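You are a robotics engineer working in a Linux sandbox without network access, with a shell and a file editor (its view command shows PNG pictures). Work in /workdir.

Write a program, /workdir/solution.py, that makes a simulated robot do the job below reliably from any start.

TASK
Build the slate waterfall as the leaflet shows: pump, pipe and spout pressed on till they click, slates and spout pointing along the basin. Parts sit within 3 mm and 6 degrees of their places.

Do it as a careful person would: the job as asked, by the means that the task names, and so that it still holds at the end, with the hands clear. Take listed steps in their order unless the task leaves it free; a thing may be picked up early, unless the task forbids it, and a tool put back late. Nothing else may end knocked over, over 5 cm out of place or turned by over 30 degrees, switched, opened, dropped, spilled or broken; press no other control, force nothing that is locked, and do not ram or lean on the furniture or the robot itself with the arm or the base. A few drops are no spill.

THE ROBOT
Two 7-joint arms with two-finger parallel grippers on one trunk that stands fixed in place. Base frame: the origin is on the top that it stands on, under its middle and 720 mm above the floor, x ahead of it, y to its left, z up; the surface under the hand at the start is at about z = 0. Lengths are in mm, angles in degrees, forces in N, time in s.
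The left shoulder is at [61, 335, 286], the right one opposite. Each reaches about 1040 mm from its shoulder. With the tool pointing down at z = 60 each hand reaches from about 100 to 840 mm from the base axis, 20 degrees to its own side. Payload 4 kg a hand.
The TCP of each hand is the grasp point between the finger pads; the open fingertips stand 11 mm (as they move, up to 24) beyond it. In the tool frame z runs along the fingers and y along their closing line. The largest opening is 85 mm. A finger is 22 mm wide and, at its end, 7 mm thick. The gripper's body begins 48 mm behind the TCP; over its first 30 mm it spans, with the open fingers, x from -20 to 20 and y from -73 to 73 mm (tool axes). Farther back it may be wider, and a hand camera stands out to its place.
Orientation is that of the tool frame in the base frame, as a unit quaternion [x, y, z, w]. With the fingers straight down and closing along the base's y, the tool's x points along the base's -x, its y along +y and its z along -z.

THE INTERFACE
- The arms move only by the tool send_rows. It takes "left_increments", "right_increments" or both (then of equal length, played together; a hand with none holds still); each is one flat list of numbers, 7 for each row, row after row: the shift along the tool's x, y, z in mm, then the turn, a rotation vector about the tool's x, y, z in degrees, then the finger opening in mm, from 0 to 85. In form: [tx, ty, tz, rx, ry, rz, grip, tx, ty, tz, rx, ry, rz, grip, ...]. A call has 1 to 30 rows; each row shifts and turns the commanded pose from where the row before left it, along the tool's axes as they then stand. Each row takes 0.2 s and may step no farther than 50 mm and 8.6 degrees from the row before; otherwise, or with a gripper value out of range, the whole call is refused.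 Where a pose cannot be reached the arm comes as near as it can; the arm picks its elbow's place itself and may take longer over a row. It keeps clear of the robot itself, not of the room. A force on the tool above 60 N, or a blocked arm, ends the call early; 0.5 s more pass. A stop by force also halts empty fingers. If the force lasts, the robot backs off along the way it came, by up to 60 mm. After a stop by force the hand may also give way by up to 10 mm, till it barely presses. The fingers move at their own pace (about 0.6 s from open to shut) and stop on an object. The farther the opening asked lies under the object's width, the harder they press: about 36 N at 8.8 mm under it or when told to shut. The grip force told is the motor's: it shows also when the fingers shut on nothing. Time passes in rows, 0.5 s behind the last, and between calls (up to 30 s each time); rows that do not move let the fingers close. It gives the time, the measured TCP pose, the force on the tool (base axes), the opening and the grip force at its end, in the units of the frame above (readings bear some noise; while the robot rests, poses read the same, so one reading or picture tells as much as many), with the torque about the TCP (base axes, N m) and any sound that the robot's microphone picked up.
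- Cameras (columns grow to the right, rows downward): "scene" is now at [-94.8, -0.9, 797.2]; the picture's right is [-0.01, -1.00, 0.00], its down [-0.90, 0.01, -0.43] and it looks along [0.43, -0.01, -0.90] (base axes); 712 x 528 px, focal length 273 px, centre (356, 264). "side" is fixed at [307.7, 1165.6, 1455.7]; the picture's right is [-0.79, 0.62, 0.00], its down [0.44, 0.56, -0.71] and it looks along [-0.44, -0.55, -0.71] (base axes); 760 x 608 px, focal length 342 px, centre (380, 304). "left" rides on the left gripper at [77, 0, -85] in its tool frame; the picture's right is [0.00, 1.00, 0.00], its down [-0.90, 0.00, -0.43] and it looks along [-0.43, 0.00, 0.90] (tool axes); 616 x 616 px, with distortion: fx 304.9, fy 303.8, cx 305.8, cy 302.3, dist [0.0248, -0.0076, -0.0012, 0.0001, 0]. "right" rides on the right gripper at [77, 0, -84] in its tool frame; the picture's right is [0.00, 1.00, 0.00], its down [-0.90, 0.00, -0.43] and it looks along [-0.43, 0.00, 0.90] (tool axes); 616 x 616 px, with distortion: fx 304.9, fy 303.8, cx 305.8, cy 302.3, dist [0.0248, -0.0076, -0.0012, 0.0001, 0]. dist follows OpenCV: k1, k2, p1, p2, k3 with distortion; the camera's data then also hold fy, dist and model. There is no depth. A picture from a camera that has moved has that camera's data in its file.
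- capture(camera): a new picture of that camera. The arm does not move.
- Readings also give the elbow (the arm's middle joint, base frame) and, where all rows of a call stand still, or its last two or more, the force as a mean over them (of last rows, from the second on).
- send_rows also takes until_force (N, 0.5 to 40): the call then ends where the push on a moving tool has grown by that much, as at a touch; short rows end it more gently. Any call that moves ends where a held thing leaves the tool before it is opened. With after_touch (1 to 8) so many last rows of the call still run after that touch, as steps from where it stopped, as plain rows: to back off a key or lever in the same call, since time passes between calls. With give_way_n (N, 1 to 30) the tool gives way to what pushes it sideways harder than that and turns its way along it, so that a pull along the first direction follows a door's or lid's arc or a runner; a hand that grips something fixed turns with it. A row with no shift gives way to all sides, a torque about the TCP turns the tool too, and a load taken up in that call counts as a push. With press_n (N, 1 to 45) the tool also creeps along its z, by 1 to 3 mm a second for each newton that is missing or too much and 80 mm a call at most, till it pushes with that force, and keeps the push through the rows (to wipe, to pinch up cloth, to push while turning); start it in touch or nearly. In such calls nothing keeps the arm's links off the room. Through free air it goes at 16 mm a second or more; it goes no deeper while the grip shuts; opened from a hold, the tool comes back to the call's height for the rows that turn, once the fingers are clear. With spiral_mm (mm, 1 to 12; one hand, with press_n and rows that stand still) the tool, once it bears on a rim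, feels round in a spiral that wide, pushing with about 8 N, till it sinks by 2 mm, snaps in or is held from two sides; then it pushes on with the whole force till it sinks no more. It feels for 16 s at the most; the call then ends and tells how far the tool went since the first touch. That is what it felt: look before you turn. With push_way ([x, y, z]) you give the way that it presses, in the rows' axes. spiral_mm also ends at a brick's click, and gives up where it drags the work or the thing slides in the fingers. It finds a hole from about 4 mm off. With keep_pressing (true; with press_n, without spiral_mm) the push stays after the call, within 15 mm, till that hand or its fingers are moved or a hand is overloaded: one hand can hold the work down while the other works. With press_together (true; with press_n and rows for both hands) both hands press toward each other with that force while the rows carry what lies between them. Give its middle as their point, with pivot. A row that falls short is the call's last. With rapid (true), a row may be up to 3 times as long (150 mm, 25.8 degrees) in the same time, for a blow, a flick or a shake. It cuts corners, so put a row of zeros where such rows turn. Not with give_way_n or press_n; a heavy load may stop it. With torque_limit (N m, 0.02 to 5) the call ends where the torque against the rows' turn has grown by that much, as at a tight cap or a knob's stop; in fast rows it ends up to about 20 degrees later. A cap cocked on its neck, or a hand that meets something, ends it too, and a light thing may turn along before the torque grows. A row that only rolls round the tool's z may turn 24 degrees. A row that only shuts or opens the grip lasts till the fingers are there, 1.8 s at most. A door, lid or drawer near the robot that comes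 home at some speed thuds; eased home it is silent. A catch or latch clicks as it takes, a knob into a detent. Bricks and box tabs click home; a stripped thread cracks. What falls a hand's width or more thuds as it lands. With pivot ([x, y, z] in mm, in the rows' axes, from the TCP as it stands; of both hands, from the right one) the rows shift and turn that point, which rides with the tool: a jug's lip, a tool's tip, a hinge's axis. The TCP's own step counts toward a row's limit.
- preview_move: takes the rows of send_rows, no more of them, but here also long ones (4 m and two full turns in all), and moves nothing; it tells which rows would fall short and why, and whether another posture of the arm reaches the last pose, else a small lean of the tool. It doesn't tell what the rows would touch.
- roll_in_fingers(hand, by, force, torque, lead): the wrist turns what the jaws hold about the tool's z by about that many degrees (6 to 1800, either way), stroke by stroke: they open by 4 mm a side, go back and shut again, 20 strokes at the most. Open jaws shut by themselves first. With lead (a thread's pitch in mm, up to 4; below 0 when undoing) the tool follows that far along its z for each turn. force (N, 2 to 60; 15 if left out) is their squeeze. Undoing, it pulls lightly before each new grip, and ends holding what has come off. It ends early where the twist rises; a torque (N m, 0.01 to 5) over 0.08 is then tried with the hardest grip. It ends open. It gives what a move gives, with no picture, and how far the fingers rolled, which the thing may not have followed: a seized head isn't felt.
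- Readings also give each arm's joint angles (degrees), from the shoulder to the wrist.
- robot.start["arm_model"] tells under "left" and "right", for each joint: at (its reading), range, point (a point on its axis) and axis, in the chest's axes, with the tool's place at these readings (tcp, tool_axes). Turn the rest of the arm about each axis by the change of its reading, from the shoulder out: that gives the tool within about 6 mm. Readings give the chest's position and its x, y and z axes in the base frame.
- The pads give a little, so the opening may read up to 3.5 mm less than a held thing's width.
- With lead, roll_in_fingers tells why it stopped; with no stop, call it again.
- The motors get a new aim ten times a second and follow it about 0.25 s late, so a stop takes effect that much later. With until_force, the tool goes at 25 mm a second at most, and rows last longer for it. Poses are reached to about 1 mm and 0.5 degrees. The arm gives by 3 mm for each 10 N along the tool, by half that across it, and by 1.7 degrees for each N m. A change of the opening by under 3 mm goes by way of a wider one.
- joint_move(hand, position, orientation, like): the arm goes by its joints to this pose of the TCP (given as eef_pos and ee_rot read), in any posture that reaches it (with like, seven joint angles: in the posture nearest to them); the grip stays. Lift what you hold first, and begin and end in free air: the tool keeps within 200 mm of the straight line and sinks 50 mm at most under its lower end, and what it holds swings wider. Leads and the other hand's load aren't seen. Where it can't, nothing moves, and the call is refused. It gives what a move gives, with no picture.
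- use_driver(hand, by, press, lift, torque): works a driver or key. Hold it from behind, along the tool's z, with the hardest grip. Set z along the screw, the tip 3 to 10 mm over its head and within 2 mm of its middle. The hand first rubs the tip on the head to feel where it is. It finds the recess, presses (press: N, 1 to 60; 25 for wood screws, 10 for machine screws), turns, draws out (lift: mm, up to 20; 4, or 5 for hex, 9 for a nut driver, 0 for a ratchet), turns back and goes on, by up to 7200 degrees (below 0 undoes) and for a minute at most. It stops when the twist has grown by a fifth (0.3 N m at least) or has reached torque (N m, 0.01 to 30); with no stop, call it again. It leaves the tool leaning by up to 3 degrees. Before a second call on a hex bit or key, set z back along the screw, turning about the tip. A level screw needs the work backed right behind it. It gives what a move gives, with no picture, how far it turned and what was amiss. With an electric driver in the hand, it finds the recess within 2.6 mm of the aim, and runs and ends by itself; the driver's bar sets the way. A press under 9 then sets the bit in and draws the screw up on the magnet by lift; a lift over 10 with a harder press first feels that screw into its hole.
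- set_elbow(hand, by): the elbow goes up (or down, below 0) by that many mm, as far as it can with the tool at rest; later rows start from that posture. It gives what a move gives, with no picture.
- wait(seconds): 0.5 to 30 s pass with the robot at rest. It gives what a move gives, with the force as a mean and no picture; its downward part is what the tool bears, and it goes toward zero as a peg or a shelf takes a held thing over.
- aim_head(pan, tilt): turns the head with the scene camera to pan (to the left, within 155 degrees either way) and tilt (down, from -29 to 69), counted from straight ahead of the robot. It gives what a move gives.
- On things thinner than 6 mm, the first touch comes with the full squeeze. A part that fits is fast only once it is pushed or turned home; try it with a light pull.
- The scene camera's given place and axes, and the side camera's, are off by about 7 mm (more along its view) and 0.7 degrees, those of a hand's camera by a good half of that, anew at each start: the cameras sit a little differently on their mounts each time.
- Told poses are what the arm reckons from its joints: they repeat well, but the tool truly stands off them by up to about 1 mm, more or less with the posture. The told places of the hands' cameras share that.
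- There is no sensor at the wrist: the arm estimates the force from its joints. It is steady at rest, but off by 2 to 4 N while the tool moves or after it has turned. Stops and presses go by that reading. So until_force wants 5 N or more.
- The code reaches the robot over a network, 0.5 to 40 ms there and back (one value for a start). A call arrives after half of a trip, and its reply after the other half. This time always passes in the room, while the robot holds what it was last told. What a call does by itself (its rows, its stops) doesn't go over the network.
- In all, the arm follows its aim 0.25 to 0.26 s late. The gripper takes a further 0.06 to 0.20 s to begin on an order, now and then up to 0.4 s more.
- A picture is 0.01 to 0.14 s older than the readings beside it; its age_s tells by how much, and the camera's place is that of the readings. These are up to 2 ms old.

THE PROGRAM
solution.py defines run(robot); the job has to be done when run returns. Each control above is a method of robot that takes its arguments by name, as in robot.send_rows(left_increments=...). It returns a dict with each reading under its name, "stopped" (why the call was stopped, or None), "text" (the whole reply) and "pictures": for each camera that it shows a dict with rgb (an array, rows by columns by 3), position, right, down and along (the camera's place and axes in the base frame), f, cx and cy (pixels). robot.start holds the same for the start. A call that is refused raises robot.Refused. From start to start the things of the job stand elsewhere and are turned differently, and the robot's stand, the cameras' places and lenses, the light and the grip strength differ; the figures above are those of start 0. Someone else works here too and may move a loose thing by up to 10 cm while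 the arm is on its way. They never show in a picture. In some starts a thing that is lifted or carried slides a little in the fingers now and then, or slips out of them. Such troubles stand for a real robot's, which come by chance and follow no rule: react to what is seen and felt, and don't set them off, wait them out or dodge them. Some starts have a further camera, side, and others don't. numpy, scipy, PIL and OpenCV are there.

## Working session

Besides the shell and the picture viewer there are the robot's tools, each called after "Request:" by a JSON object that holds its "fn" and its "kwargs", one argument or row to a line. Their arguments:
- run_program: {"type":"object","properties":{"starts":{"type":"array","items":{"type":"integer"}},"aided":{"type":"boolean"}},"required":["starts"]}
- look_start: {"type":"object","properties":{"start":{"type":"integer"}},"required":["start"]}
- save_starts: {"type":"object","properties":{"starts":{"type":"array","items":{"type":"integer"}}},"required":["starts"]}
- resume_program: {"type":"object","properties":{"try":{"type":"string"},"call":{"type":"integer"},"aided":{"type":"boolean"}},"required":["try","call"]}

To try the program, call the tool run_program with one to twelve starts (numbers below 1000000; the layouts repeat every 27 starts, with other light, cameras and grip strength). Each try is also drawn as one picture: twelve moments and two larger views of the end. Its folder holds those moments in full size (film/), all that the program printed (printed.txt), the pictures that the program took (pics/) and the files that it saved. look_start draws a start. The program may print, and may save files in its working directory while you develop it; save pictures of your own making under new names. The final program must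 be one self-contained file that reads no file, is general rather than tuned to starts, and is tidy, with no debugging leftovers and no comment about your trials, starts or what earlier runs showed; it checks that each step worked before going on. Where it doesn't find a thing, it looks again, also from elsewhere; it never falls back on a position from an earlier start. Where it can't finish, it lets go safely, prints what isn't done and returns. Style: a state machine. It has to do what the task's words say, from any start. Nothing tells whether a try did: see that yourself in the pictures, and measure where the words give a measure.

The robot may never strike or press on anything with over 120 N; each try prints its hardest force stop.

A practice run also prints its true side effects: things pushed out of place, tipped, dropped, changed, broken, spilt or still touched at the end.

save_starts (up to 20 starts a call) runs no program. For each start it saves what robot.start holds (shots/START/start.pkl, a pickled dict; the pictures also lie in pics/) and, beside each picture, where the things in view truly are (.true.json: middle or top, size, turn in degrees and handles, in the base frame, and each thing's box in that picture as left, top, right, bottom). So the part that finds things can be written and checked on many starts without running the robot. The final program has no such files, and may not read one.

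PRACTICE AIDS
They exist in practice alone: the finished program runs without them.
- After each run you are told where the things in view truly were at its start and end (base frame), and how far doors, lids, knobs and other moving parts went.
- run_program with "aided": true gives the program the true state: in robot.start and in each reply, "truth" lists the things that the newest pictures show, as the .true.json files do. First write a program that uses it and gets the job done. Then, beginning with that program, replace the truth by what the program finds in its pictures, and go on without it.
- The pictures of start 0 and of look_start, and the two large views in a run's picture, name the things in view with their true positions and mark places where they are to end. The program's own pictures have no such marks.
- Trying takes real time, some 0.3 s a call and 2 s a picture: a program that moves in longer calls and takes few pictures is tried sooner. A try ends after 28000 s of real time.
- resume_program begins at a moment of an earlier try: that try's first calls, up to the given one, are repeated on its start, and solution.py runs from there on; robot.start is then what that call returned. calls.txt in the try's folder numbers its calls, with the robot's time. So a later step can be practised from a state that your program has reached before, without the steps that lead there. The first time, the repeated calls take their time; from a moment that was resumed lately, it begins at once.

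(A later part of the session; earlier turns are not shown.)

```bash
cd /workdir; cat src/00_head.py src/80_machine.py
```

```text
"""Builds the slate waterfall of the leaflet with a two-armed robot.

Lengths are in mm, angles in degrees, poses are 4 x 4 matrices in the robot's base frame.
"""
import itertools
import re
from copy import copy
from dataclasses import dataclass, field, replace
from enum import Enum, auto
from functools import cache, cached_property

import cv2
import numpy as np
from scipy import ndimage
from scipy.optimize import least_squares
from scipy.sparse.csgraph import dijkstra
from scipy.spatial import ConvexHull
from scipy.spatial.transform import Rotation

HANDS = ("left", "right")
X_AXIS, Y_AXIS, Z_AXIS = np.eye(3)


class State(Enum):
    CLEAR_VIEW = auto()
    FIND_BENCH = auto()
    SURVEY = auto()
    CHOOSE = auto()
    LOCATE = auto()
    PLAN = auto()
    SHOVE = auto()
    DRAG = auto()
    PICK = auto()
    CARRY = auto()
    AIM = auto()
    LOWER = auto()
    PRESS = auto()
    RELEASE = auto()
    VERIFY = auto()
    SET_DOWN = auto()
    FIND_BASIN = auto()
    PRESS_AGAIN = auto()
    REVIEW = auto()
    RECOVER = auto()
    WIND_UP = auto()
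    DONE = auto()


# ---------------------------------------------------------------- the job

HEAD_AIMS = ((0, 62), (-40, 55), (40, 55), (0, 45), (-80, 55), (80, 55))
NUDGES = ((0, 0), (1.1, 0), (-1.1, 0), (0, 1.1), (0, -1.1), (2.2, 0), (-2.2, 0))
TOUCH = 12.0                    # the push (N) at which a careful move ends
PRESSES = (25.0, 38.0)          # the pushes (N) tried on a part that has to click
MOST_SETBACKS = 10


class Builder:
    """The state machine. Each state is a method that returns the next state, or raises a Setback."""

    def __init__(self, robot):
        self.cell = Cell(robot)
        self.planner = Planner(self.cell)
        self.part = self.cell.basin     # the thing being worked on
        self.arm = self.cell.arms[0]
        self.basin_spot = None
        self.transfer = None
        self.aside = []                 # better places for the part, if it can't go straight to its seat
        self.goal = None
        self.clicks_before = 0          # the joints that were shut when the part began to go down

    def run(self, state=State.CLEAR_VIEW):
        while state is not State.DONE:
            self.cell.margin = WIDE_MARGIN if self.part.setbacks < MOST_SETBACKS / 3 else NARROW_MARGIN
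            try:
                state = getattr(self, state.name.lower())()
            except (Setback, self.cell.robot.Refused) as setback:
                print(f"{state.name}: {setback}")
                state = State.RECOVER

    # -- getting to know the bench

    def clear_view(self):
        """Draws the hands in, as far as that is safe in an unknown room."""
        for arm in self.cell.arms:
            arm.draw_in(310)
            arm.shy_from(UNKNOWN_ROOM)
            arm.raise_elbow()
        for arm in self.cell.arms:
            tucked = arm.waiting_posture(0, 220, 220)
            in_sight = length((arm.chain.places(tucked)[0] - arm.pose[:3, 3])[:2]) > 90
            if in_sight and not self.cell.follow_route(arm, tucked):
                arm.draw_in(230)
                self.cell.follow_route(arm, tucked)
            arm.rest = arm.joints
        return State.FIND_BENCH

    def find_bench(self):
        cell = self.cell
        for aim in (None, *HEAD_AIMS):
            if aim:
                cell.robot.aim_head(pan=aim[0], tilt=aim[1])
            view = cell.look()
            board, score = find_board(view)
            if score > 0.35:
                # Of the board's two headings, the right one leaves the robot standing on the furniture, not in it.
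                cell.board = min((board @ half for half in spins(2)),
                                 key=lambda pose: abs(Boxes(furniture(pose)).clearance(np.array([[0, 0, 100.0]]), 100, 200)))
                cell.doubt = 25.0
                cell.head.white = board_colour([view], cell.board)
                self.basin_spot = find_basin_spot(cell.basin, [view], cell.board)
                if self.basin_spot is not None:
                    return State.SURVEY
        raise Setback("the board with the basin is not in sight")

    def survey(self):
        """Calibrates the hand cameras on the basin, and looks where the parts are."""
        cell, views = self.cell, []
        points = carry(cell.board, SURVEY_POINTS)
        arms = [arm for arm in cell.arms if length(arm.chain.shoulder - self.basin_spot) < 850]
        if not arms:
            raise Setback("the basin is out of reach")
        levels = []
        for arm in arms:
            if len(arms) > 1:
                cell.make_room(cell.other(arm))
            views += self.calibrate_camera(arm)
            levels.append(cell.basin.pose[2, 3])
            cell.board[2, 3] = np.mean(levels)
            for point in points:
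                if arm is min(arms, key=lambda one: length(one.chain.shoulder - point)):
                    views += cell.views_of(point, 370, 1, arms=[arm])
        cell.board = max(fit_edges(BOARD_SHAPE, cell.board @ shift(x), views, (30, 20, 12, 6, 3, 2), cell.occluders(), spread=STANDING)
                         for x in (0, -40, 40)).pose
        cell.doubt = 0.0
        doubtful = []
        for part in cell.kit:
            fit = cell.sighting(part, views)
            if fit.score > SURE:
                cell.note(part, fit.pose, views)
            else:
                doubtful.append(part)
        for part in doubtful:
            fit = cell.sighting(part, views)
            if not (fit.score > MAYBE and cell.inspect(part, carry(fit.pose, part.shape.middle))):
                cell.search(part, cell.board[:3, 3])
        cell.surveyed = True
        for arm in arms:
            cell.make_room(arm)
        return State.CHOOSE

    def calibrate_camera(self, arm):
        cell, views = self.cell, []
        distance = (330, 280, 380)[cell.basin.setbacks % 3]
        while len(views) < 9 and (view := cell.look_at(arm, self.basin_spot, distance, views[-4:], 28, rolled=True)):
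            views.append(view)
            if len(views) > 4:
                arm.mount.white = board_colour(views, cell.board)
                pose = calibrate(arm.mount, cell.basin, views[-6:], cell.board)
                if pose is not None:
                    cell.move_basin(pose)
                    return views
        raise Setback(f"the {arm.name} hand's pictures of the basin disagree")

    # -- taking a part

    def choose(self):
        cell = self.cell
        if cell.joint_open:
            return State.PRESS_AGAIN
        waiting = [part for part in cell.kit if not part.fitted]
        if not waiting:
            return State.REVIEW
        self.part = waiting[0]
        return State.LOCATE

    def locate(self):
        cell, part = self.cell, self.part
        point = cell.board[:3, 3].copy() if part.pose is None else part.middle
        if not cell.inspect(part, point):
            part.pose, cell.surveyed = None, False
            found = cell.search(part, point)
            cell.surveyed = True
            if not found:
                part.setbacks += MOST_SETBACKS // 3
                raise Setback(f"the {part.name} is nowhere to be seen")
        return State.PLAN

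    def plan(self):
        plan = self.planner.best_plan(self.part)
        if plan is None:
            raise Setback(f"the {self.part.name} can't be taken where it lies")
        self.part, self.transfer, self.aside = plan.part, plan.transfer, plan.places
        return plan.state

    def approach(self):
        """Brings the open fingers to the part, whose place is checked on the way; gives the pose they came from."""
        cell, part, transfer = self.cell, self.part, self.transfer
        arm = self.arm = transfer.arm
        arm.set_fingers(transfer.opening)
        if not cell.travel(arm, transfer.joints):
            raise Setback(f"there is no clear way to the {part.name}")
        fit = fit_edges(part.shape, transfer.lies, [cell.look(arm)], others=cell.occluders(part), spread=(2, 2, 0.7, 0.5, 0.5, 3))
        if fit.score < LIKELY:
            raise Setback(f"the {part.name} is no longer where it was")
        part.pose = fit.pose
        grasp = part.pose @ transfer.tool
        before = grasp @ shift(z=-back_off(part, transfer))
        arm.slide(before)
        if arm.slide(grasp, 5, until_force=TOUCH)["stopped"]:
            arm.slide(grasp, 3, until_force=TOUCH)
        if gap(arm.pose, grasp)[0] > 4:
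            self.back_out(before)
        return before

    def back_out(self, before):
        self.arm.set_fingers(self.transfer.opening)
        self.arm.slide(before, 10)
        self.part.failed_grasps.append(before)
        raise Setback(f"the fingers did not get to the {self.part.name}")

    def shove(self):
        before = self.approach()
        arm, back = self.arm, inverse(self.arm.aim) @ before
        arm.slide(self.aside[0] @ self.transfer.tool, 5, until_force=TOUCH)
        arm.slide(between(arm.aim, before, 3 / gap(arm.aim, before)[0]) @ back, 10)
        self.part.pose = self.aside[0]
        return self.count_detour()

    def drag(self):
        before = self.approach()
        arm, back = self.arm, inverse(self.arm.aim) @ before
        rise = (self.aside[0] - self.part.pose)[2, 3]
        arm.set_fingers(0)
        arm.slide(shift(z=HOP) @ arm.aim, 5)
        arm.slide(shift(z=HOP - rise) @ self.aside[0] @ self.transfer.tool, 5, until_force=TOUCH)
        arm.slide(shift(z=rise - HOP - 2) @ arm.aim, 3, until_force=TOUCH)
        arm.set_fingers(self.transfer.opening)
        arm.slide(arm.aim @ back, 10)
        self.part.pose = self.aside[0]
        return self.count_detour()

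    def pick(self):
        before = self.approach()
        cell, part, arm = self.cell, self.part, self.arm
        arm.set_fingers(0)
        if abs(arm.width - self.transfer.width + 1) > 4:
            self.back_out(before)
        hold = inverse(self.transfer.tool)
        hold[[0, 2], 3] += (inverse(arm.pose) @ part.pose @ self.transfer.tool)[[0, 2], 3]
        arm.load, arm.hold, arm.held_width = part, Fit(1, hold), arm.width
        seat = cell.basin.pose @ part.seat
        at_seat = length((part.pose - seat)[:2, 3]) < 30
        lay = part.pose
        if at_seat and part.clicks:     # a quick pull would open the joint below it too
            arm.slide(shift(z=8) @ arm.pose, 0.4)
        arm.slide(shift(z=max(LIFT, at_seat * (seat[2, 3] + part.hover - lay[2, 3]))) @ arm.pose, 10)
        cell.look(arm)
        if arm.hold.score < MAYBE or gap(arm.hold.pose, hold)[0] > 6:
            arm.slide(arm.holding_at(shift(z=-2) @ lay), 4, until_force=TOUCH)
            self.let_go()
            raise Setback(f"the {part.name} did not sit well in the fingers")
        return State.SET_DOWN if self.aside else State.CARRY

    # -- fitting it

    def bring_over(self, goals, height):
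        """Takes the load to that height over the handiest of the goals; tells whether that could be done."""
        cell, arm = self.cell, self.arm
        if not goals:
            return False
        grip = Grip(inverse(arm.hold.pose), arm.width, 0.0, True)
        (joints,), (costs,) = place_options(cell.space(arm), arm.load, goals, height, [grip], grace=2)
        for index in np.argsort(costs + np.abs(joints - arm.joints).max(axis=1) / 400)[:3]:
            self.goal = goals[index]
            if np.isfinite(costs[index]) and cell.travel(arm, joints[index]):
                return True
        return False

    def carry(self):
        if self.arm.hold.score > MAYBE and self.bring_over(self.cell.seats(self.part), self.part.hover):
            return State.AIM
        return State.SET_DOWN

    def aim(self):
        """Measures where the part has to go, with the same camera and turn of the hand as the part itself."""
        cell, part = self.cell, self.part
        seat = inverse(cell.basin.pose) @ self.goal
        views = cell.peek(self.arm, carry(cell.basin.pose, part.mouth))
        if not cell.track_basin(views):
            return State.FIND_BASIN
        self.goal = cell.basin.pose @ seat
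        if part.guide is not None:
            mouth = carry(cell.basin.pose, part.mouth)
            fit = fit_edges(part.guide.shape, part.guide.pose, views, (5, 3, 2, 2), cell.occluders(part.guide), shift(*mouth),
                            (1.5, 1.5, 1, 0.5, 0.5, 0.3))
            if fit.score < MAYBE:
                raise Setback(f"the {part.guide.name} does not show in its place")
            self.goal = shift(*carry(fit.pose @ inverse(part.guide.pose), mouth) - mouth) @ self.goal
        return State.LOWER

    def check_hold(self, touched=False):
        self.cell.look(self.arm, touched)
        if self.arm.hold.score < MAYBE:
            self.withdraw("does not show in the fingers")

    def withdraw(self, reason):
        """Raises the load clear of its guide, and gives this attempt up."""
        self.arm.slide(shift(z=max(0, self.goal[2, 3] + self.part.hover - self.part.pose[2, 3])) @ self.arm.pose, 8)
        raise Setback(f"the {self.part.name} {reason}")

    def height_left(self):
        """How far the highest corner of the load is over where it has to end, by a new picture."""
        self.check_hold(touched=True)
        corners = self.part.shape.corners
        return (carry(self.part.pose, corners) - carry(self.goal, corners))[:, 2].max()

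    def steer(self, pose, pace, **options):
        """Moves the load straight to the pose, however it now sits in the fingers."""
        arm, target = self.arm, self.arm.holding_at(pose)
        if not self.cell.space(arm).allows_slide(target):
            self.withdraw("has turned too far in the fingers")
        if "blocked" in str(arm.slide(target, pace, **options)["stopped"]):
            self.withdraw("can't be lowered, as the arm is blocked")

    def lower(self):
        """Lowers the part to its seat; where it is caught, it is raised a little and tried a hair to the side."""
        part, arm = self.part, self.arm
        across = turn(Z_AXIS, heading(arm.pose[:3, 1]) - 90)
        self.steer(shift(z=part.hover) @ self.goal, 15)
        self.clicks_before = self.cell.clicks
        if part.hover > part.entry + 25:
            self.steer(shift(z=part.entry + 12) @ self.goal, 5, until_force=TOUCH)
        self.check_hold()
        clear = part.entry + 4
        for nudge in NUDGES:
            goal = shift(*carry(across, (*nudge, 0))) @ self.goal
            self.steer(shift(z=clear) @ goal, 6)
            for height in [part.entry - 6] * bool(part.threads and clear > part.entry) + [-2.5]:
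                self.steer(shift(z=height) @ goal, 5 if part.threads else 3, until_force=TOUCH)
                left = 0.0 if self.clicked() else self.height_left()
                if left > max(height + 3, min(part.entry / 2, 5.5)):
                    break
            else:
                return State.PRESS if part.clicks else State.RELEASE
            clear = left + 4
            arm.slide(shift(z=5) @ arm.pose, 5)
        return self.withdraw("does not go down to its seat")

    def clicked(self):
        return self.part.clicks and self.cell.clicks > self.clicks_before

    def press(self):
        for force in PRESSES:
            if not self.clicked():
                self.arm.push_down(force)
        return State.RELEASE if self.clicked() else self.withdraw("does not click")

    def let_go(self):
        arm, part = self.arm, self.arm.load
        grip = Grip(inverse(arm.hold.pose), arm.width, 0.0, True)
        arm.load = None
        arm.set_fingers(grip.width + RELEASE)
        arm.slide(arm.pose @ shift(z=-back_off(part, grip)), 12)

    def release(self):
        self.let_go()
        return State.VERIFY

    def seen_in_place(self, part, views):
        """Whether the pictures show the part on its seat; if they show it near there, its pose is noted."""
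        cell = self.cell
        seat = cell.basin.pose @ part.seat
        angles = range(-18, 19, 6) if len(part.twins) == 1 else (0,)
        fit = max(fit_edges(part.shape, seat @ turn(Z_AXIS, angle), views, (8, 5, 3, 2), cell.occluders(part), seat,
                            (3, 3, 3, 2, 2, 10)) for angle in angles)
        if fit.score < (LIKELY + SURE) / 2:
            return False
        part.pose = fit.pose
        distance, angle = part.misplacement(fit.pose, seat)
        return distance < 2.8 and angle < 4.5

    def verify(self):
        cell, part = self.cell, self.part
        point = carry(cell.basin.pose @ part.seat, part.shape.middle)
        views = cell.views_of(point, 165 + part.shape.radius, 2, slant=20, arms=[self.arm])
        if not cell.track_basin(views):
            return State.FIND_BASIN
        part.fitted = self.seen_in_place(part, views)
        if not part.fitted:
            print(f"the {part.name} is not on its seat")
        return State.CHOOSE if part.fitted else self.count_detour()

    # -- when it does not go straight

    def put_on_board(self):
        """Stands the load on a free spot of the board."""
        cell, arm, part = self.cell, self.arm, self.arm.load
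        choices = self.aside, self.planner.free_places(part), self.planner.free_places(part, part.sides)
        if not any(self.bring_over(places, LIFT) for places in choices):
            raise Setback(f"there is no place to put the {part.name} down")
        cell.look(arm)
        arm.slide(arm.holding_at(shift(z=15) @ self.goal), 10)
        arm.slide(arm.holding_at(shift(z=-2.5) @ self.goal), 3, until_force=TOUCH)
        self.let_go()

    def set_down(self):
        self.put_on_board()
        return self.count_detour()

    def count_detour(self):
        self.part.setbacks += 1
        return State.CHOOSE if self.part.setbacks < MOST_SETBACKS else State.WIND_UP

    def find_basin(self):
        """Looks from higher up where the basin has got to."""
        cell, arm = self.cell, self.arm
        above = shift(z=max(0, cell.board[2, 3] + PIPE_TOP + 45 - arm.pose[2, 3])) @ arm.aim
        if cell.space(arm).allows_slide(above):
            arm.slide(above, 10, until_force=TOUCH)
        cell.surveyed = False
        views = cell.views_of(cell.basin.middle, 340, 2) or [cell.look(arm)]
        cell.surveyed = True
        cell.track_basin(views, find_rim(views, cell.basin.pose))
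        raise Setback("the basin was not where it had been")

    def press_again(self):
        """Presses on the top of the column of parts that click, with shut fingers."""
        cell, arm = self.cell, self.arm
        self.part = [part for part in cell.kit if part.fitted and part.clicks][-1]
        top = carry(self.part.pose, (0, 0, self.part.shape.corners[:, 2].max()))
        tools = np.array([shift(*top) @ spin @ turn(Y_AXIS, lean) @ TOOL_DOWN @ shift(9 * np.sign(lean), 0, -fingertip(0))
                          for lean in (0, -15, 15, -30, 30, -45, 45) for spin in spins(8)])
        arm.set_fingers(0)
        joints, strain = cell.space(arm).reach(np.stack([shift(z=30) @ tools, tools], axis=1), arm.balls())
        best, clicks = np.argmin(strain + 10 * tools[:, 2, 2] + np.abs(joints - arm.joints).max(axis=1) / 100), arm.clicks
        if np.isfinite(strain[best]) and cell.travel(arm, joints[best]):
            arm.slide(tools[best], 4, until_force=TOUCH)
            arm.push_down(PRESSES[-1])
            arm.slide(shift(z=30) @ tools[best], 10)
        if arm.clicks <= clicks:
            self.part.setbacks += MOST_SETBACKS // 3
            raise Setback(f"the {self.part.name} does not click again")
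        return State.CHOOSE

    def recover(self):
        cell, part, arm = self.cell, self.part, self.arm
        part.setbacks += 1
        if part.setbacks >= MOST_SETBACKS:
            return State.WIND_UP
        if part is cell.basin:
            return State.CLEAR_VIEW
        if arm.load is not None:
            cell.look(arm, touched=True)
            return State.SET_DOWN if self.aside or part.setbacks % 2 == 0 else State.CARRY
        space, back = cell.space(arm), arm.pose @ shift(z=-LIFT)
        if space.hand_room([arm.pose], arm.balls())[0] < 5 and space.allows_slide(back):
            arm.slide(back, 10, until_force=TOUCH)
        if part.fitted or part.pose is None:
            return State.CHOOSE
        part.pose = cell.on_floor(part, part.pose)
        return State.VERIFY if length((part.pose - cell.basin.pose @ part.seat)[:2, 3]) < 10 else State.CHOOSE

    # -- the end

    def review(self):
        """A last look at all that can still be seen. What is amiss and has nothing on top of it is taken up again."""
        cell = self.cell
        views = cell.views_of(carry(cell.basin.pose, (-15, 0, 110)), 280, 3, slant=25, arms=[self.arm])
        if not cell.track_basin(views):
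            return State.FIND_BASIN
        amiss = [part for part in cell.kit if part.seat[2, 3] + part.entry > LEDGE + 1 and not self.seen_in_place(part, views)]
        for part in amiss:
            if part.clicks or not part.threads:
                self.part, part.fitted = part, False
                part.setbacks += MOST_SETBACKS // 3
                return State.VERIFY if part.setbacks < MOST_SETBACKS else State.WIND_UP
        for part in amiss:
            part.fitted = False
        return State.WIND_UP

    def unload(self):
        """Puts the load on the board or, failing that, on whatever is under it."""
        try:
            self.put_on_board()
        finally:
            if self.arm.load is not None:
                self.arm.slide(self.arm.holding_at(self.cell.on_floor(self.arm.load, self.arm.load.pose)), 4, until_force=TOUCH)
                self.let_go()

    def wind_up(self):
        """Lets go of what is held, clears the hands and tells what is not done."""
        cell = self.cell
        steps = [self.unload] * (self.arm.load is not None)
        steps += [lambda arm=arm: cell.park(arm) for arm in cell.arms]
        for step in steps:
            try:
                step()
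            except (Setback, cell.robot.Refused) as setback:
                print(setback)
        missing = [part.name for part in cell.kit if not part.fitted] + ["a joint that has not clicked"] * cell.joint_open
        print(f"Not done: {', '.join(missing)}." if missing else "The waterfall is built.")
        return State.DONE


def run(robot):
    Builder(robot).run()
```

```bash
cd /workdir; cat src/50_arm.py src/70_cell.py
```

```text
# ---------------------------------------------------------------- moving an arm

class Setback(Exception):
    """A step did not work out; the state machine takes stock and tries again."""


class Arm:
    """One arm: its readings, straight moves, planned moves and pictures."""

    def __init__(self, name, robot, readings):
        self.name, self.robot, self.readings = name, robot, readings
        chest = shift(*readings["chest position"])
        chest[:3, :3] = np.array(readings["chest axes"]).T
        self.chain = Chain(readings["arm_model"][name], chest)
        self.mount = Mount()
        self.camera = inverse(self.pose) @ View(readings["pictures"][name], self.mount).told
        self.aim = self.pose        # the pose that it was last told to take
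        self.rest = self.joints     # the posture that it waits in while the other arm works
        self.trail = []             # the postures that it lately came through
        self.refusals = []          # the postures halfway along the moves that the robot would not make
        self.stops = []             # the postures in which something was in its way
        self.clicks = 0             # the joints that were heard to snap shut, less those that came apart
        self.opening = 85.0
        self.load = None            # the part in the fingers
        self.hold = None            # its fit in the tool frame
        self.held_width = 0.0

    def reading(self, key):
        return np.array(self.readings[f"{self.name}_{key}"], float)

    @property
    def pose(self):
        pose = shift(*self.reading("eef_pos"))
        pose[:3, :3] = Rotation.from_quat(self.reading("ee_rot")).as_matrix()
        return pose

    @property
    def joints(self):
        return self.reading("joint angles")

    @property
    def width(self):
        return float(self.reading("width"))

    @property
    def resting(self):
        return max(gap(*self.chain.forward([self.joints, self.rest])[0])) < 15

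    def balls(self):
        """Balls that fill the hand and what it holds."""
        if self.load is None:
            return hand_balls(self.opening)
        load = self.load.balls()
        return np.vstack([hand_balls(self.width), np.c_[carry(self.hold.pose, load[:, :3]), load[:, 3]]])

    def column(self, margin=0):
        shoulder = self.chain.shoulder
        return [beam(shoulder * [1, 1, 0], shoulder, 49 + margin), beam(shoulder, shoulder, 72 + margin)]

    def body(self):
        """The arm at rest, as an obstacle for the other one."""
        tools, points, _ = self.chain.forward(self.rest)
        links = [beam(points[0, a], points[0, b], radius) for a, b, radius in ((1, 3, 60), (3, 3, 85), (3, 5, 60), (5, 6, 60))]
        return self.column(12) + links + [(tools[0], (-60, -80, -180), (105, 80, 25))]

    def waiting_posture(self, swing_out, reach, height):
        """The posture with the hand down, that far from the shoulder and swung outward by that angle."""
        x, y, _ = self.chain.shoulder
        pose = shift(x, y, height) @ turn(Z_AXIS, np.sign(y) * swing_out) @ shift(reach) @ turn(Z_AXIS, 180) @ TOOL_DOWN
        return self.chain.postures([pose])[0][0]

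    @cached_property
    def ring_road(self):
        return np.array([self.waiting_posture(angle, reach, height) for angle in range(-75, 76, 25)
                         for reach, height in ((230, 230), (260, 310), (370, 215))])

    def solids(self):
        """The corners of convex pieces that hide from another camera what the arm hides."""
        tools, points, _ = self.chain.forward(self.joints)
        joints = [self.chain.shoulder * [1, 1, 0], *points[0, [1, 3, 5]], carry(tools[0], (0, 0, -110))]
        links = [np.vstack([a + 52 * SIGHT_LINES, b + 52 * SIGHT_LINES]) for a, b in zip(joints, joints[1:])]
        return links + [carry(tools[0], piece) for piece in (*hand_solids(self.width), block(30, 100, -50, 50, -180, -85))]

    def picture(self):
        """A picture from the hand, whose camera is taken to ride exactly with the tool."""
        view = View(self.robot.capture(camera=self.name)["pictures"][self.name], self.mount)
        view.told[:3, 3] = self.pose[:3, 3] - view.told[:3, :3] @ inverse(self.camera)[:3, 3]
        view.cover([carry(self.pose, piece) for piece in hand_solids(self.width)])
        return view

    def note(self, reply):
        self.readings.update(reply)
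        if reply["stopped"] or max(gap(self.aim, self.pose)) > 8:
            self.aim = self.pose
        for line in reply["text"].splitlines():
            if line.startswith("heard:"):
                self.clicks += len(re.findall("snap|click", line)) - line.count("pop")
        if self.load is not None:
            self.load.pose = self.pose @ self.hold.pose
            if self.width < self.held_width - 7:
                part, self.load = self.load, None
                self.set_fingers(self.held_width + RELEASE)
                raise Setback(f"the {part.name} slipped out of the fingers")
        return reply

    def holding_at(self, pose):
        """The tool's pose that puts the load at the given one."""
        return pose @ inverse(self.hold.pose)

    def play(self, steps, **options):
        """Moves the aim by the steps, each a pose in the tool frame, till something stops the arm."""
        for first in range(0, len(steps), 30):
            rows = []
            for step in steps[first:first + 30]:
                rows += [*step[:3, 3].tolist(), *turn_vector(step).tolist(), self.opening]
                self.aim = self.aim @ step
            reply = self.note(self.robot.send_rows(**{f"{self.name}_increments": rows}, **options))
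            if reply["stopped"]:
                break
        return reply

    def slide(self, target, pace=25.0, **options):
        """Moves in a straight line, by `pace` mm a row at the most."""
        distance, angle = gap(self.aim, target)
        count = int(max(distance / pace, angle / 6)) + 1
        poses = [between(self.aim, target, i / count) for i in range(count + 1)]
        return self.play([inverse(a) @ b for a, b in zip(poses, poses[1:])], **options)

    def draw_in(self, reach):
        """Moves the hand level toward the shoulder, till it is within that reach of it or has come 100 mm."""
        outward = (self.pose[:3, 3] - self.chain.shoulder) * [1, 1, 0]
        self.slide(shift(*-unit(outward) * np.clip(length(outward) - reach, 0, 100)) @ self.pose)

    def shy_from(self, boxes):
        """Moves the hand a short way level, if that lets the arm raise its elbow clear of the boxes."""
        steps = np.vstack([ring(radius, 0, sides=12) for radius in (0, 25, 50, 75)])
        tools = [shift(*step) @ self.pose for step in steps]
        joints, reached = self.chain.postures(tools)
        room = Boxes(boxes).clearance(*arm_balls(*self.chain.forward(joints)[1:]), 25)
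        self.slide(tools[np.argmax(room - length(steps) / 5 - 100 * ~reached)], 15)

    def raise_elbow(self):
        self.note(self.robot.set_elbow(hand=self.name, by=300))
        self.rest = self.joints

    def push_down(self, force):
        self.play([np.eye(4)] * 3, press_n=force, push_way=(-self.pose[2, :3]).tolist())
        self.aim = self.pose

    def set_fingers(self, opening):
        self.opening = float(np.clip(opening, 0, 85))
        return self.play([np.eye(4)])

    def swing_to(self, joints):
        tool = self.chain.forward(joints)[0][0]
        self.trail = [*self.trail[-11:], self.joints]
        reply = self.robot.joint_move(hand=self.name, position=tool[:3, 3].tolist(), like=joints.tolist(),
                                      orientation=Rotation.from_matrix(tool[:3, :3]).as_quat().tolist())
        self.aim = tool
        return self.note(reply)


class Space:
    """What one arm has to keep clear of, and the postures and routes that do so."""

    def __init__(self, arm, robot_boxes, boxes):
        self.arm, self.chain = arm, arm.chain
        self.robot, self.surroundings = Boxes(robot_boxes), Boxes(boxes)
        self.for_hand = Boxes(robot_boxes + boxes + arm.column())

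    def hand_room(self, tools, balls):
        return self.for_hand.clearance(*placed_balls(tools, balls))

    def track_room(self, tracks, balls):
        """The hand's least clearance along each track, from whose last pose but one the search goes outward."""
        room = np.full(len(tracks), np.inf)
        for tools in np.roll(tracks.swapaxes(0, 1), 2, axis=0):
            open_ = room > -3
            room[open_] = np.minimum(room[open_], self.hand_room(tools[open_], balls))
        return room

    def link_rooms(self, joints, balls):
        """Clearance of the links from the surroundings, and of the links and the hand from the robot itself."""
        tools, points, axes = self.chain.forward(joints)
        centres, radii = placed_balls(tools, balls)
        shoulder, upper = points[:, None, 1], points[:, None, 3] - points[:, None, 1]
        share = np.clip(np.sum((centres - shoulder) * upper, axis=2) / np.sum(upper * upper, axis=2), 0, 1)
        own = (length(centres - shoulder - share[..., None] * upper) - radii - 75).min(axis=1)
        links = arm_balls(points, axes)
        return np.c_[self.surroundings.clearance(*links), np.minimum(self.robot.clearance(*links), own)]

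    def rooms(self, joints, balls):
        return np.c_[self.hand_room(self.chain.forward(joints)[0], balls), self.link_rooms(joints, balls)]

    def room(self, joints, balls):
        return self.rooms(joints, balls).min(axis=1)

    def reach(self, tracks, balls):
        """For each track of tool poses: the posture to begin it in, and the strain of following it."""
        tracks = np.asarray(tracks)
        first, strain = np.zeros((len(tracks), 7)), np.full(len(tracks), np.inf)
        for elbow_turn, bend in ((0, 60), (0, -40), (35, 60), (-35, 60)):
            open_ = np.flatnonzero(np.isinf(strain))
            if not len(open_):
                break
            joints, good = self.chain.postures(tracks[open_, 0], elbow_turn, bend)
            first[open_], worst = joints, np.zeros(len(open_))
            for k in range(tracks.shape[1]):
                before = joints
                joints, reached = self.chain.solve(tracks[open_, k], before, rounds=10)
                room = self.link_rooms(joints, balls).min(axis=1)
                slack = np.minimum(joints - self.chain.low, self.chain.high - joints).min(axis=1)
                good &= reached & (room > 4) & (np.abs(joints - before).max(axis=1) < 40) & (joints[:, 3] > 14)
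                worst = np.maximum(worst, np.clip(1 - slack / 8, 0, 1) + np.clip(1 - room / 20, 0, 1)
                                   + np.clip(2 - joints[:, 3] / 20, 0, 2) + np.clip(1 - np.abs(joints[:, 5]) / 15, 0, 1))
            strain[open_[good]] = worst[good] + abs(elbow_turn) / 70
        return first, strain

    def allows_slide(self, target):
        """Whether the arm can take the tool straight to the target, with its links clear and no joint whipping round."""
        joints, balls = self.arm.joints[None], hand_balls(60)
        needed = np.minimum(self.link_rooms(joints, balls), 4) - 6
        for share in np.linspace(0.125, 1, 8):
            before = joints
            joints, reached = self.chain.solve([between(self.arm.pose, target, share)], before, rounds=10)
            if not reached[0] or np.abs(joints - before).max() > 20 or np.any(self.link_rooms(joints, balls) < needed):
                return False
        return True

    def route(self, goal, balls, margin):
        """The postures to pass through on the way to the goal, or None."""
        start = self.arm.joints
        end_rooms = np.minimum(self.rooms([start, goal], balls) - 1.5, margin)
        end_points = self.chain.places([start, goal])
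        barred = self.arm.refusals + [stop for stop in self.arm.stops if np.abs(stop - [start, goal]).max(axis=1).min() > 12]

        def clear(joints):
            away = length(self.chain.places(joints)[:, None] - end_points)
            needed = np.minimum((end_rooms + 0.15 * away[..., None]).min(axis=1), margin)
            return np.all(self.rooms(joints, balls) >= needed, axis=1)

        def passable(a, b):
            joints = np.linspace(a, b, int(np.abs(b - a) @ [12, 12, 9, 9, 5, 6, 2] / 25) + 3)
            tried = any(np.abs(joints - posture).max(axis=1).min() < 10 for posture in barred)
            return not tried and clear(joints[1::8]).all() and clear(joints).all()

        if passable(start, goal):
            return self.legs(start, goal)
        nodes = self.waypoints(start, goal)
        nodes = np.vstack([start, goal, nodes[clear(nodes)]])
        points = self.chain.places(nodes)
        costs = np.abs(nodes[:, None] - nodes).max(axis=2) + length(points[:, None] - points) / 8 + 25
        passed = set()
        for failures in range(600):
            previous = dijkstra(costs, indices=1, return_predecessors=True)[1]
            if previous[0] < 0:
                break
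            path = [0]
            while path[-1] != 1:
                path.append(previous[path[-1]])
            for a, b in itertools.pairwise(path):
                if (a, b) not in passed and not passable(nodes[a], nodes[b]):
                    # Legs that run close beside a barred one are tried later.
                    near_a, near_b = (np.exp(-(length(points - points[end]) / 90) ** 2) for end in (a, b))
                    costs += (4 + failures / 4) * (np.outer(near_a, near_b) + np.outer(near_b, near_a))
                    costs[a, b] = costs[b, a] = np.inf
                    break
                passed.add((a, b))
            else:
                return [posture for a, b in itertools.pairwise(path) for posture in self.legs(nodes[a], nodes[b])]
        return None

    def legs(self, a, b):
        """Splits a move of the joints till the tool keeps near the straight line in each piece."""
        points = self.chain.places(np.linspace(a, b, 15))
        stray = length(points - np.linspace(points[0], points[-1], 15)).max()
        if stray < 75 and points[:, 2].min() > points[[0, -1], 2].min() - 35:
            return [b]
        return self.legs(a, (a + b) / 2) + self.legs((a + b) / 2, b)

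    def waypoints(self, start, goal):
        """Postures above the ends and along the way between them, some close around the shoulder, and the way it came."""
        seeds, targets = [], []
        for share in (0, 0.25, 0.5, 0.75, 1):
            joints = start + share * (goal - start)
            tool = self.chain.forward(joints)[0][0]
            sideways = [(0, 0), (70, 0), (-70, 0), (0, 70), (0, -70), (-150, 0)]
            moved = [shift(x, y, rise) @ tool for rise in (-40, 0, 35, 75, 120, 170) for x, y in sideways]
            targets += moved + [tool @ shift(z=-back) for back in (40, 100)]
            seeds += [joints] * (len(targets) - len(seeds))
        around = self.arm.ring_road.copy()
        around[:, 6] = (start[6] + goal[6]) / 2
        return np.vstack([self.chain.solve(targets, seeds, rounds=12)[0], around, *self.arm.trail])


# ---------------------------------------------------------------- the robot at the bench

LINE_OF_SIGHT = unit((-0.08, 0, 1))     # through the middle of what the fingers leave of the picture, in the tool frame
VIEWING_TURNS = np.array([side @ turn(Y_AXIS, lean) @ roll @ TOOL_DOWN for lean in (0, 22, 40, 55)
                          for side in spins(8 if lean else 1) for roll in spins(8)])
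WAITING_WAYS = ((115, 290, 310), (85, 290, 310), (55, 290, 310), (0, 220, 220), (-20, 230, 220))
WIDE_MARGIN, NARROW_MARGIN = 14.0, 5.0
SURVEY_POINTS = [(x, -40, 0) for x in (-130, -380, 130, 390)]
SEARCH_POINTS = [(x, y, 0) for y in (-220, 60) for x in (-420, -210, 0, 210, 420)]


class Cell:
    """Both arms, the cameras, and what is known of the things around them."""

    def __init__(self, robot):
        self.robot, self.readings = robot, dict(robot.start)
        self.arms = [Arm(name, robot, self.readings) for name in HANDS]
        self.head = Mount()
        self.basin, self.kit = make_basin(), make_kit()
        self.board = None
        self.doubt = 0.0                # how far off the board's pose may be
        self.surveyed = False           # whether all that stands on the bench is known
        self.margin = WIDE_MARGIN       # how far a route keeps from everything

    # -- what is where

    @property
    def clicks(self):
        return sum(arm.clicks for arm in self.arms)

    @property
    def joint_open(self):
        """Whether fewer joints were heard to close than the fitted parts have."""
        return self.clicks < sum(part.clicks for part in self.kit if part.fitted)

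    def other(self, arm):
        return self.arms[1 - self.arms.index(arm)]

    def arms_for(self, point):
        """The arms whose cameras are calibrated: empty hands first, then the one nearer to the point."""
        return sorted((arm for arm in self.arms if arm.mount.calibrated),
                      key=lambda arm: (arm.load is not None, length(arm.chain.shoulder - point)))

    def things(self, *without):
        """The basin and the parts whose places are known, but for those in a hand."""
        without += tuple(arm.load for arm in self.arms)
        return [part for part in (self.basin, *self.kit) if part.pose is not None and part not in without]

    def obstacles(self, *without):
        return [box for part in self.things(*without) for box in part.obstacles()]

    def occluders(self, *without):
        return [(part.shape, part.pose) for part in self.things(*without)] + [(RACK_SHAPE, self.board)]

    def space(self, arm, *without):
        boxes = self.obstacles(*without) + (UNKNOWN_ROOM if self.board is None else furniture(self.board, self.doubt))
        if self.board is not None and not self.surveyed:
            boxes.append((self.board, (-465, -230, 0), (465, 160, 145), self.doubt))
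        return Space(arm, [TRUNK] + self.other(arm).body(), boxes)

    def room_at(self, point, *without):
        """How far the point is from the known things."""
        return Boxes([TRUNK] + self.obstacles(*without)).clearance(point[None], 0)

    def floor_under(self, points):
        """The height of whatever a loose part at each of the points would be lying on."""
        boxes = [(self.board, *box) for box in SUPPORTS] + self.obstacles(*(part for part in self.kit if not part.fitted))
        return np.maximum(top_of(boxes, points), self.board[2, 3] + BOARD[0][2])

    def on_floor(self, part, pose):
        """The pose, raised or lowered till the part's lowest corner is on the floor."""
        return shift(z=self.floor_under(carry(pose, part.shape.middle)) - carry(pose, part.shape.corners)[:, 2].min()) @ pose

    def ground(self):
        """A grid of points over the bench."""
        xs, ys = np.meshgrid(np.arange(-480, 541, GROUND_STEP), np.arange(-380, 191, GROUND_STEP))
        points = carry(self.board, np.stack([xs, ys, 0 * xs], axis=-1))
        points[..., 2] = self.floor_under(points)
        return points

    def seats(self, part):
        return [self.basin.pose @ part.seat @ twin for twin in part.twins]

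    def move_basin(self, pose):
        """Notes a new pose of the basin, and of all that is fitted to it."""
        for part in (self.basin, *self.kit):
            if part.fitted:
                part.pose = pose @ part.seat

    # -- moving

    def follow_route(self, arm, joints, margin=None):
        """Takes the arm to a posture by a clear route; tells whether there was one."""
        arm.refusals = []
        while len(arm.refusals) < 12 and (route := self.space(arm).route(joints, arm.balls(), margin or self.margin)):
            try:
                for posture in route:
                    before = arm.joints
                    if arm.swing_to(posture)["stopped"]:
                        arm.stops.append(arm.joints)
                        arm.swing_to(before)
                        raise Setback(f"the {arm.name} arm was stopped on its way")
                return True
            except self.robot.Refused:
                arm.refusals.append((arm.joints + posture) / 2)
        return False

    def park(self, arm):
        if not (arm.resting or self.follow_route(arm, arm.rest) or self.follow_route(arm, arm.rest, NARROW_MARGIN)):
            raise Setback(f"the {arm.name} arm has no clear way back")

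    def travel(self, arm, joints):
        self.park(self.other(arm))
        return self.follow_route(arm, joints)

    def make_room(self, arm):
        """Lets the arm wait swung outward, as far as there is room for that."""
        postures = np.array([arm.waiting_posture(*way) for way in WAITING_WAYS] + [arm.rest])
        arm.rest = postures[np.argmax(np.minimum(self.space(arm).room(postures, arm.balls()), 15))]

    # -- looking

    def look(self, arm=None, touched=False):
        """A picture from a hand, or else from the head, with the robot and its loads left out."""
        view = View(self.robot.capture(camera="scene")["pictures"]["scene"], self.head) if arm is None else arm.picture()
        if arm is not None and arm.load is not None:
            arm.hold = fit_held(arm.load, arm.hold, view.told @ inverse(arm.camera), view, self.occluders(), touched)
            arm.load.pose = arm.pose @ arm.hold.pose
            view.cover([carry(arm.load.pose, corners) for corners, _ in arm.load.shape.solids])
        view.cover([piece for one in self.arms for piece in one.solids()])
        return view

    def look_at(self, arm, point, distance, earlier=(), slant=0.0, rolled=False):
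        """A picture of the point from about that far and that slant, and from another side than the earlier ones."""
        farther = np.repeat([1.0, 1.35, 1.9], len(VIEWING_TURNS))
        tools = np.tile(VIEWING_TURNS, (3, 1, 1))
        sights = tools[:, :3, :3] @ LINE_OF_SIGHT
        eyes = point - distance * farther[:, None] * sights
        tools[:, :3, 3] = eyes - tools[:, :3, :3] @ arm.camera[:3, 3]
        costs = ((np.degrees(np.arccos(-sights[:, 2])) - slant) / 22) ** 2 + 4 * (farther - 1)
        for view in earlier:
            costs += 4 * np.clip(1 - length(sights - unit(point - view.eye)) / 0.5, 0, 1)
            costs += 4 * rolled * np.clip(tools[:, :3, 1] @ view.pose[:3, 0], 0, 1)
        for part in self.things():
            into = inverse(part.pose)
            if length(part.middle - point) > 15:
                costs += 4 * part.shape.hides(carry(into, eyes), carry(into, point), 8)
        space, balls = self.space(arm), arm.balls()
        free = space.hand_room(tools, balls) > 22
        joints, strain = space.reach(tools[free, None], balls)
        costs = costs[free] + strain + np.abs(joints - arm.joints).max(axis=1) / 70
        for index in np.argsort(costs)[:5]:
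            if np.isfinite(costs[index]) and self.travel(arm, joints[index]):
                return self.look(arm)
        return None

    def views_of(self, point, distance, count, slant=0.0, arms=None):
        """Pictures of the point, by the first of the arms that can take them."""
        views = []
        for arm in arms or self.arms_for(point):
            while len(views) < count and (view := self.look_at(arm, point, distance, views, slant)):
                views.append(view)
        return views

    def peek(self, arm, point):
        """Pictures of the point past the load, from side steps of the hand as far apart as will do."""
        here, start, view = arm.aim, arm.joints, self.look(arm)
        steps = np.vstack([ring(radius, 0, sides=12) for radius in (15, 30, 45, 60, 80)])
        space, balls = self.space(arm), arm.balls()
        good = view.shows(view.project(point + ring(9, 0, sides=8) - steps[:, None]), 40).all(axis=1)
        for share in (0.33, 0.66, 1):
            joints, reached = arm.chain.solve([shift(*step * share) @ here for step in steps], [start] * len(steps))
            good &= reached & (space.room(joints, balls) > 5)
        for shape, pose in self.occluders():
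            good &= ~shape.hides(carry(inverse(pose), view.eye + steps), carry(inverse(pose), point + 2 * Z_AXIS))
        steps = np.vstack([steps[good], np.zeros(3)])
        baselines = length(np.cross(steps[:, None] - steps, unit(point - view.eye)))
        efforts = np.r_[length(steps[:-1]), 150]
        views = [view]
        for index in set(np.unravel_index(np.argmax(3 * np.minimum(baselines, 60) - efforts - efforts[:, None]), baselines.shape)):
            if steps[index].any():
                arm.slide(shift(*steps[index]) @ here, 15)
                views.append(self.look(arm))
        return views

    # -- finding

    def plausibility(self, part):
        """Rates poses of a loose part: it neither floats nor sinks into something, and mostly it stands upright."""
        solid = Boxes([(self.board, np.add(low, (0, 0, -100)), high) for low, high in SUPPORTS])
        anything = Boxes(furniture(self.board) + self.obstacles(part))

        def rate(pose):
            points = carry(pose, part.shape.points[part.shape.sharp])
            amiss = max(-solid.clearance(points, 0), anything.clearance(points, 0), 3) - 3
            upright = np.interp(tilt(pose), (0, 0.3, 90), (1, 0.95, 0.9))
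            return np.exp(-(amiss / 10) ** 2) * upright * (self.room_at(carry(pose, part.shape.middle), part) > 2)
        return rate

    def sighting(self, part, views, near=(), away_from=()):
        """The likeliest place of the part in the pictures."""
        others, plausible, best = self.occluders(part), self.plausibility(part), Fit(0.0, None)
        spots = [spot for spot in likely_spots(part.shape, views, self.ground())[:20]
                 if self.room_at(spot, part) > 0 and all(length(spot - point) > 50 for point in away_from)] if views else []
        for spot in [*near, *spots[:6]] if views else ():
            best = max(best, identify(part, views, spot, self.floor_under(spot), others, plausible))
            if best.score > SURE:
                break
        return best

    def note(self, part, pose, views):
        """Notes where the pictures show the part. If it is all but level and all but on the floor, it stands on it."""
        shape = part.shape
        if part.reversible and tilt(pose) > 90:
            pose = pose @ about(shape.middle, turn(X_AXIS, 180))
        level = levelled(pose, shape.middle)
        standing = self.on_floor(part, level)
        if tilt(pose) < 3 and gap(level, standing)[0] < 6:
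            pose = fit_edges(shape, standing, views, (4, 3, 2), self.occluders(part), spread=STANDING).pose
        part.pose = pose

    def inspect(self, part, point):
        """Looks for the part from close by the point; tells whether it was found."""
        for _ in range(3):
            views = self.views_of(point, 135 + 1.3 * part.shape.radius, 2, slant=22)
            fit = self.sighting(part, views, near=[point])
            if fit.score < MAYBE:
                break
            before, point = point, carry(fit.pose, part.shape.middle)
            if fit.score > LIKELY and length(point - before) < 45:
                self.note(part, fit.pose, views)
                return True
        return False

    def search(self, part, around):
        """Looks all over the bench, beginning around a point; tells whether the part was found."""
        def by_distance(points):
            return sorted(carry(self.board, points), key=lambda point: length(point - around))

        mistaken = []
        for point in [around] + by_distance(SURVEY_POINTS) + by_distance(SEARCH_POINTS):
            fit = self.sighting(part, self.views_of(point, 330, 1), away_from=mistaken)
            if fit.score > (MAYBE + LIKELY) / 2:
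                mistaken.append(carry(fit.pose, part.shape.middle))
                if self.inspect(part, mistaken[-1]):
                    return True
        return False

    def track_basin(self, views, guess=None):
        """Brings the basin's pose up to date; tells whether the pictures show it about where it was, or at the guess."""
        def fit_from(pose, reaches):
            return fit_edges(self.basin.shape, pose, views, reaches, self.occluders(self.basin), spread=(30, 30, 1, 0.01, 0.01, 30))

        guess = self.basin.pose if guess is None else guess
        fit = fit_from(guess, (9, 6, 4, 2, 2))
        if fit.score < SURE:
            fit = max(fit, *(fit_from(guess @ shift(*step), (20, 12, 6, 4, 2, 2)) for step in ring(9, 0, sides=6)))
        if fit.score > LIKELY:
            self.move_basin(fit.pose)
        return fit.score > LIKELY
```

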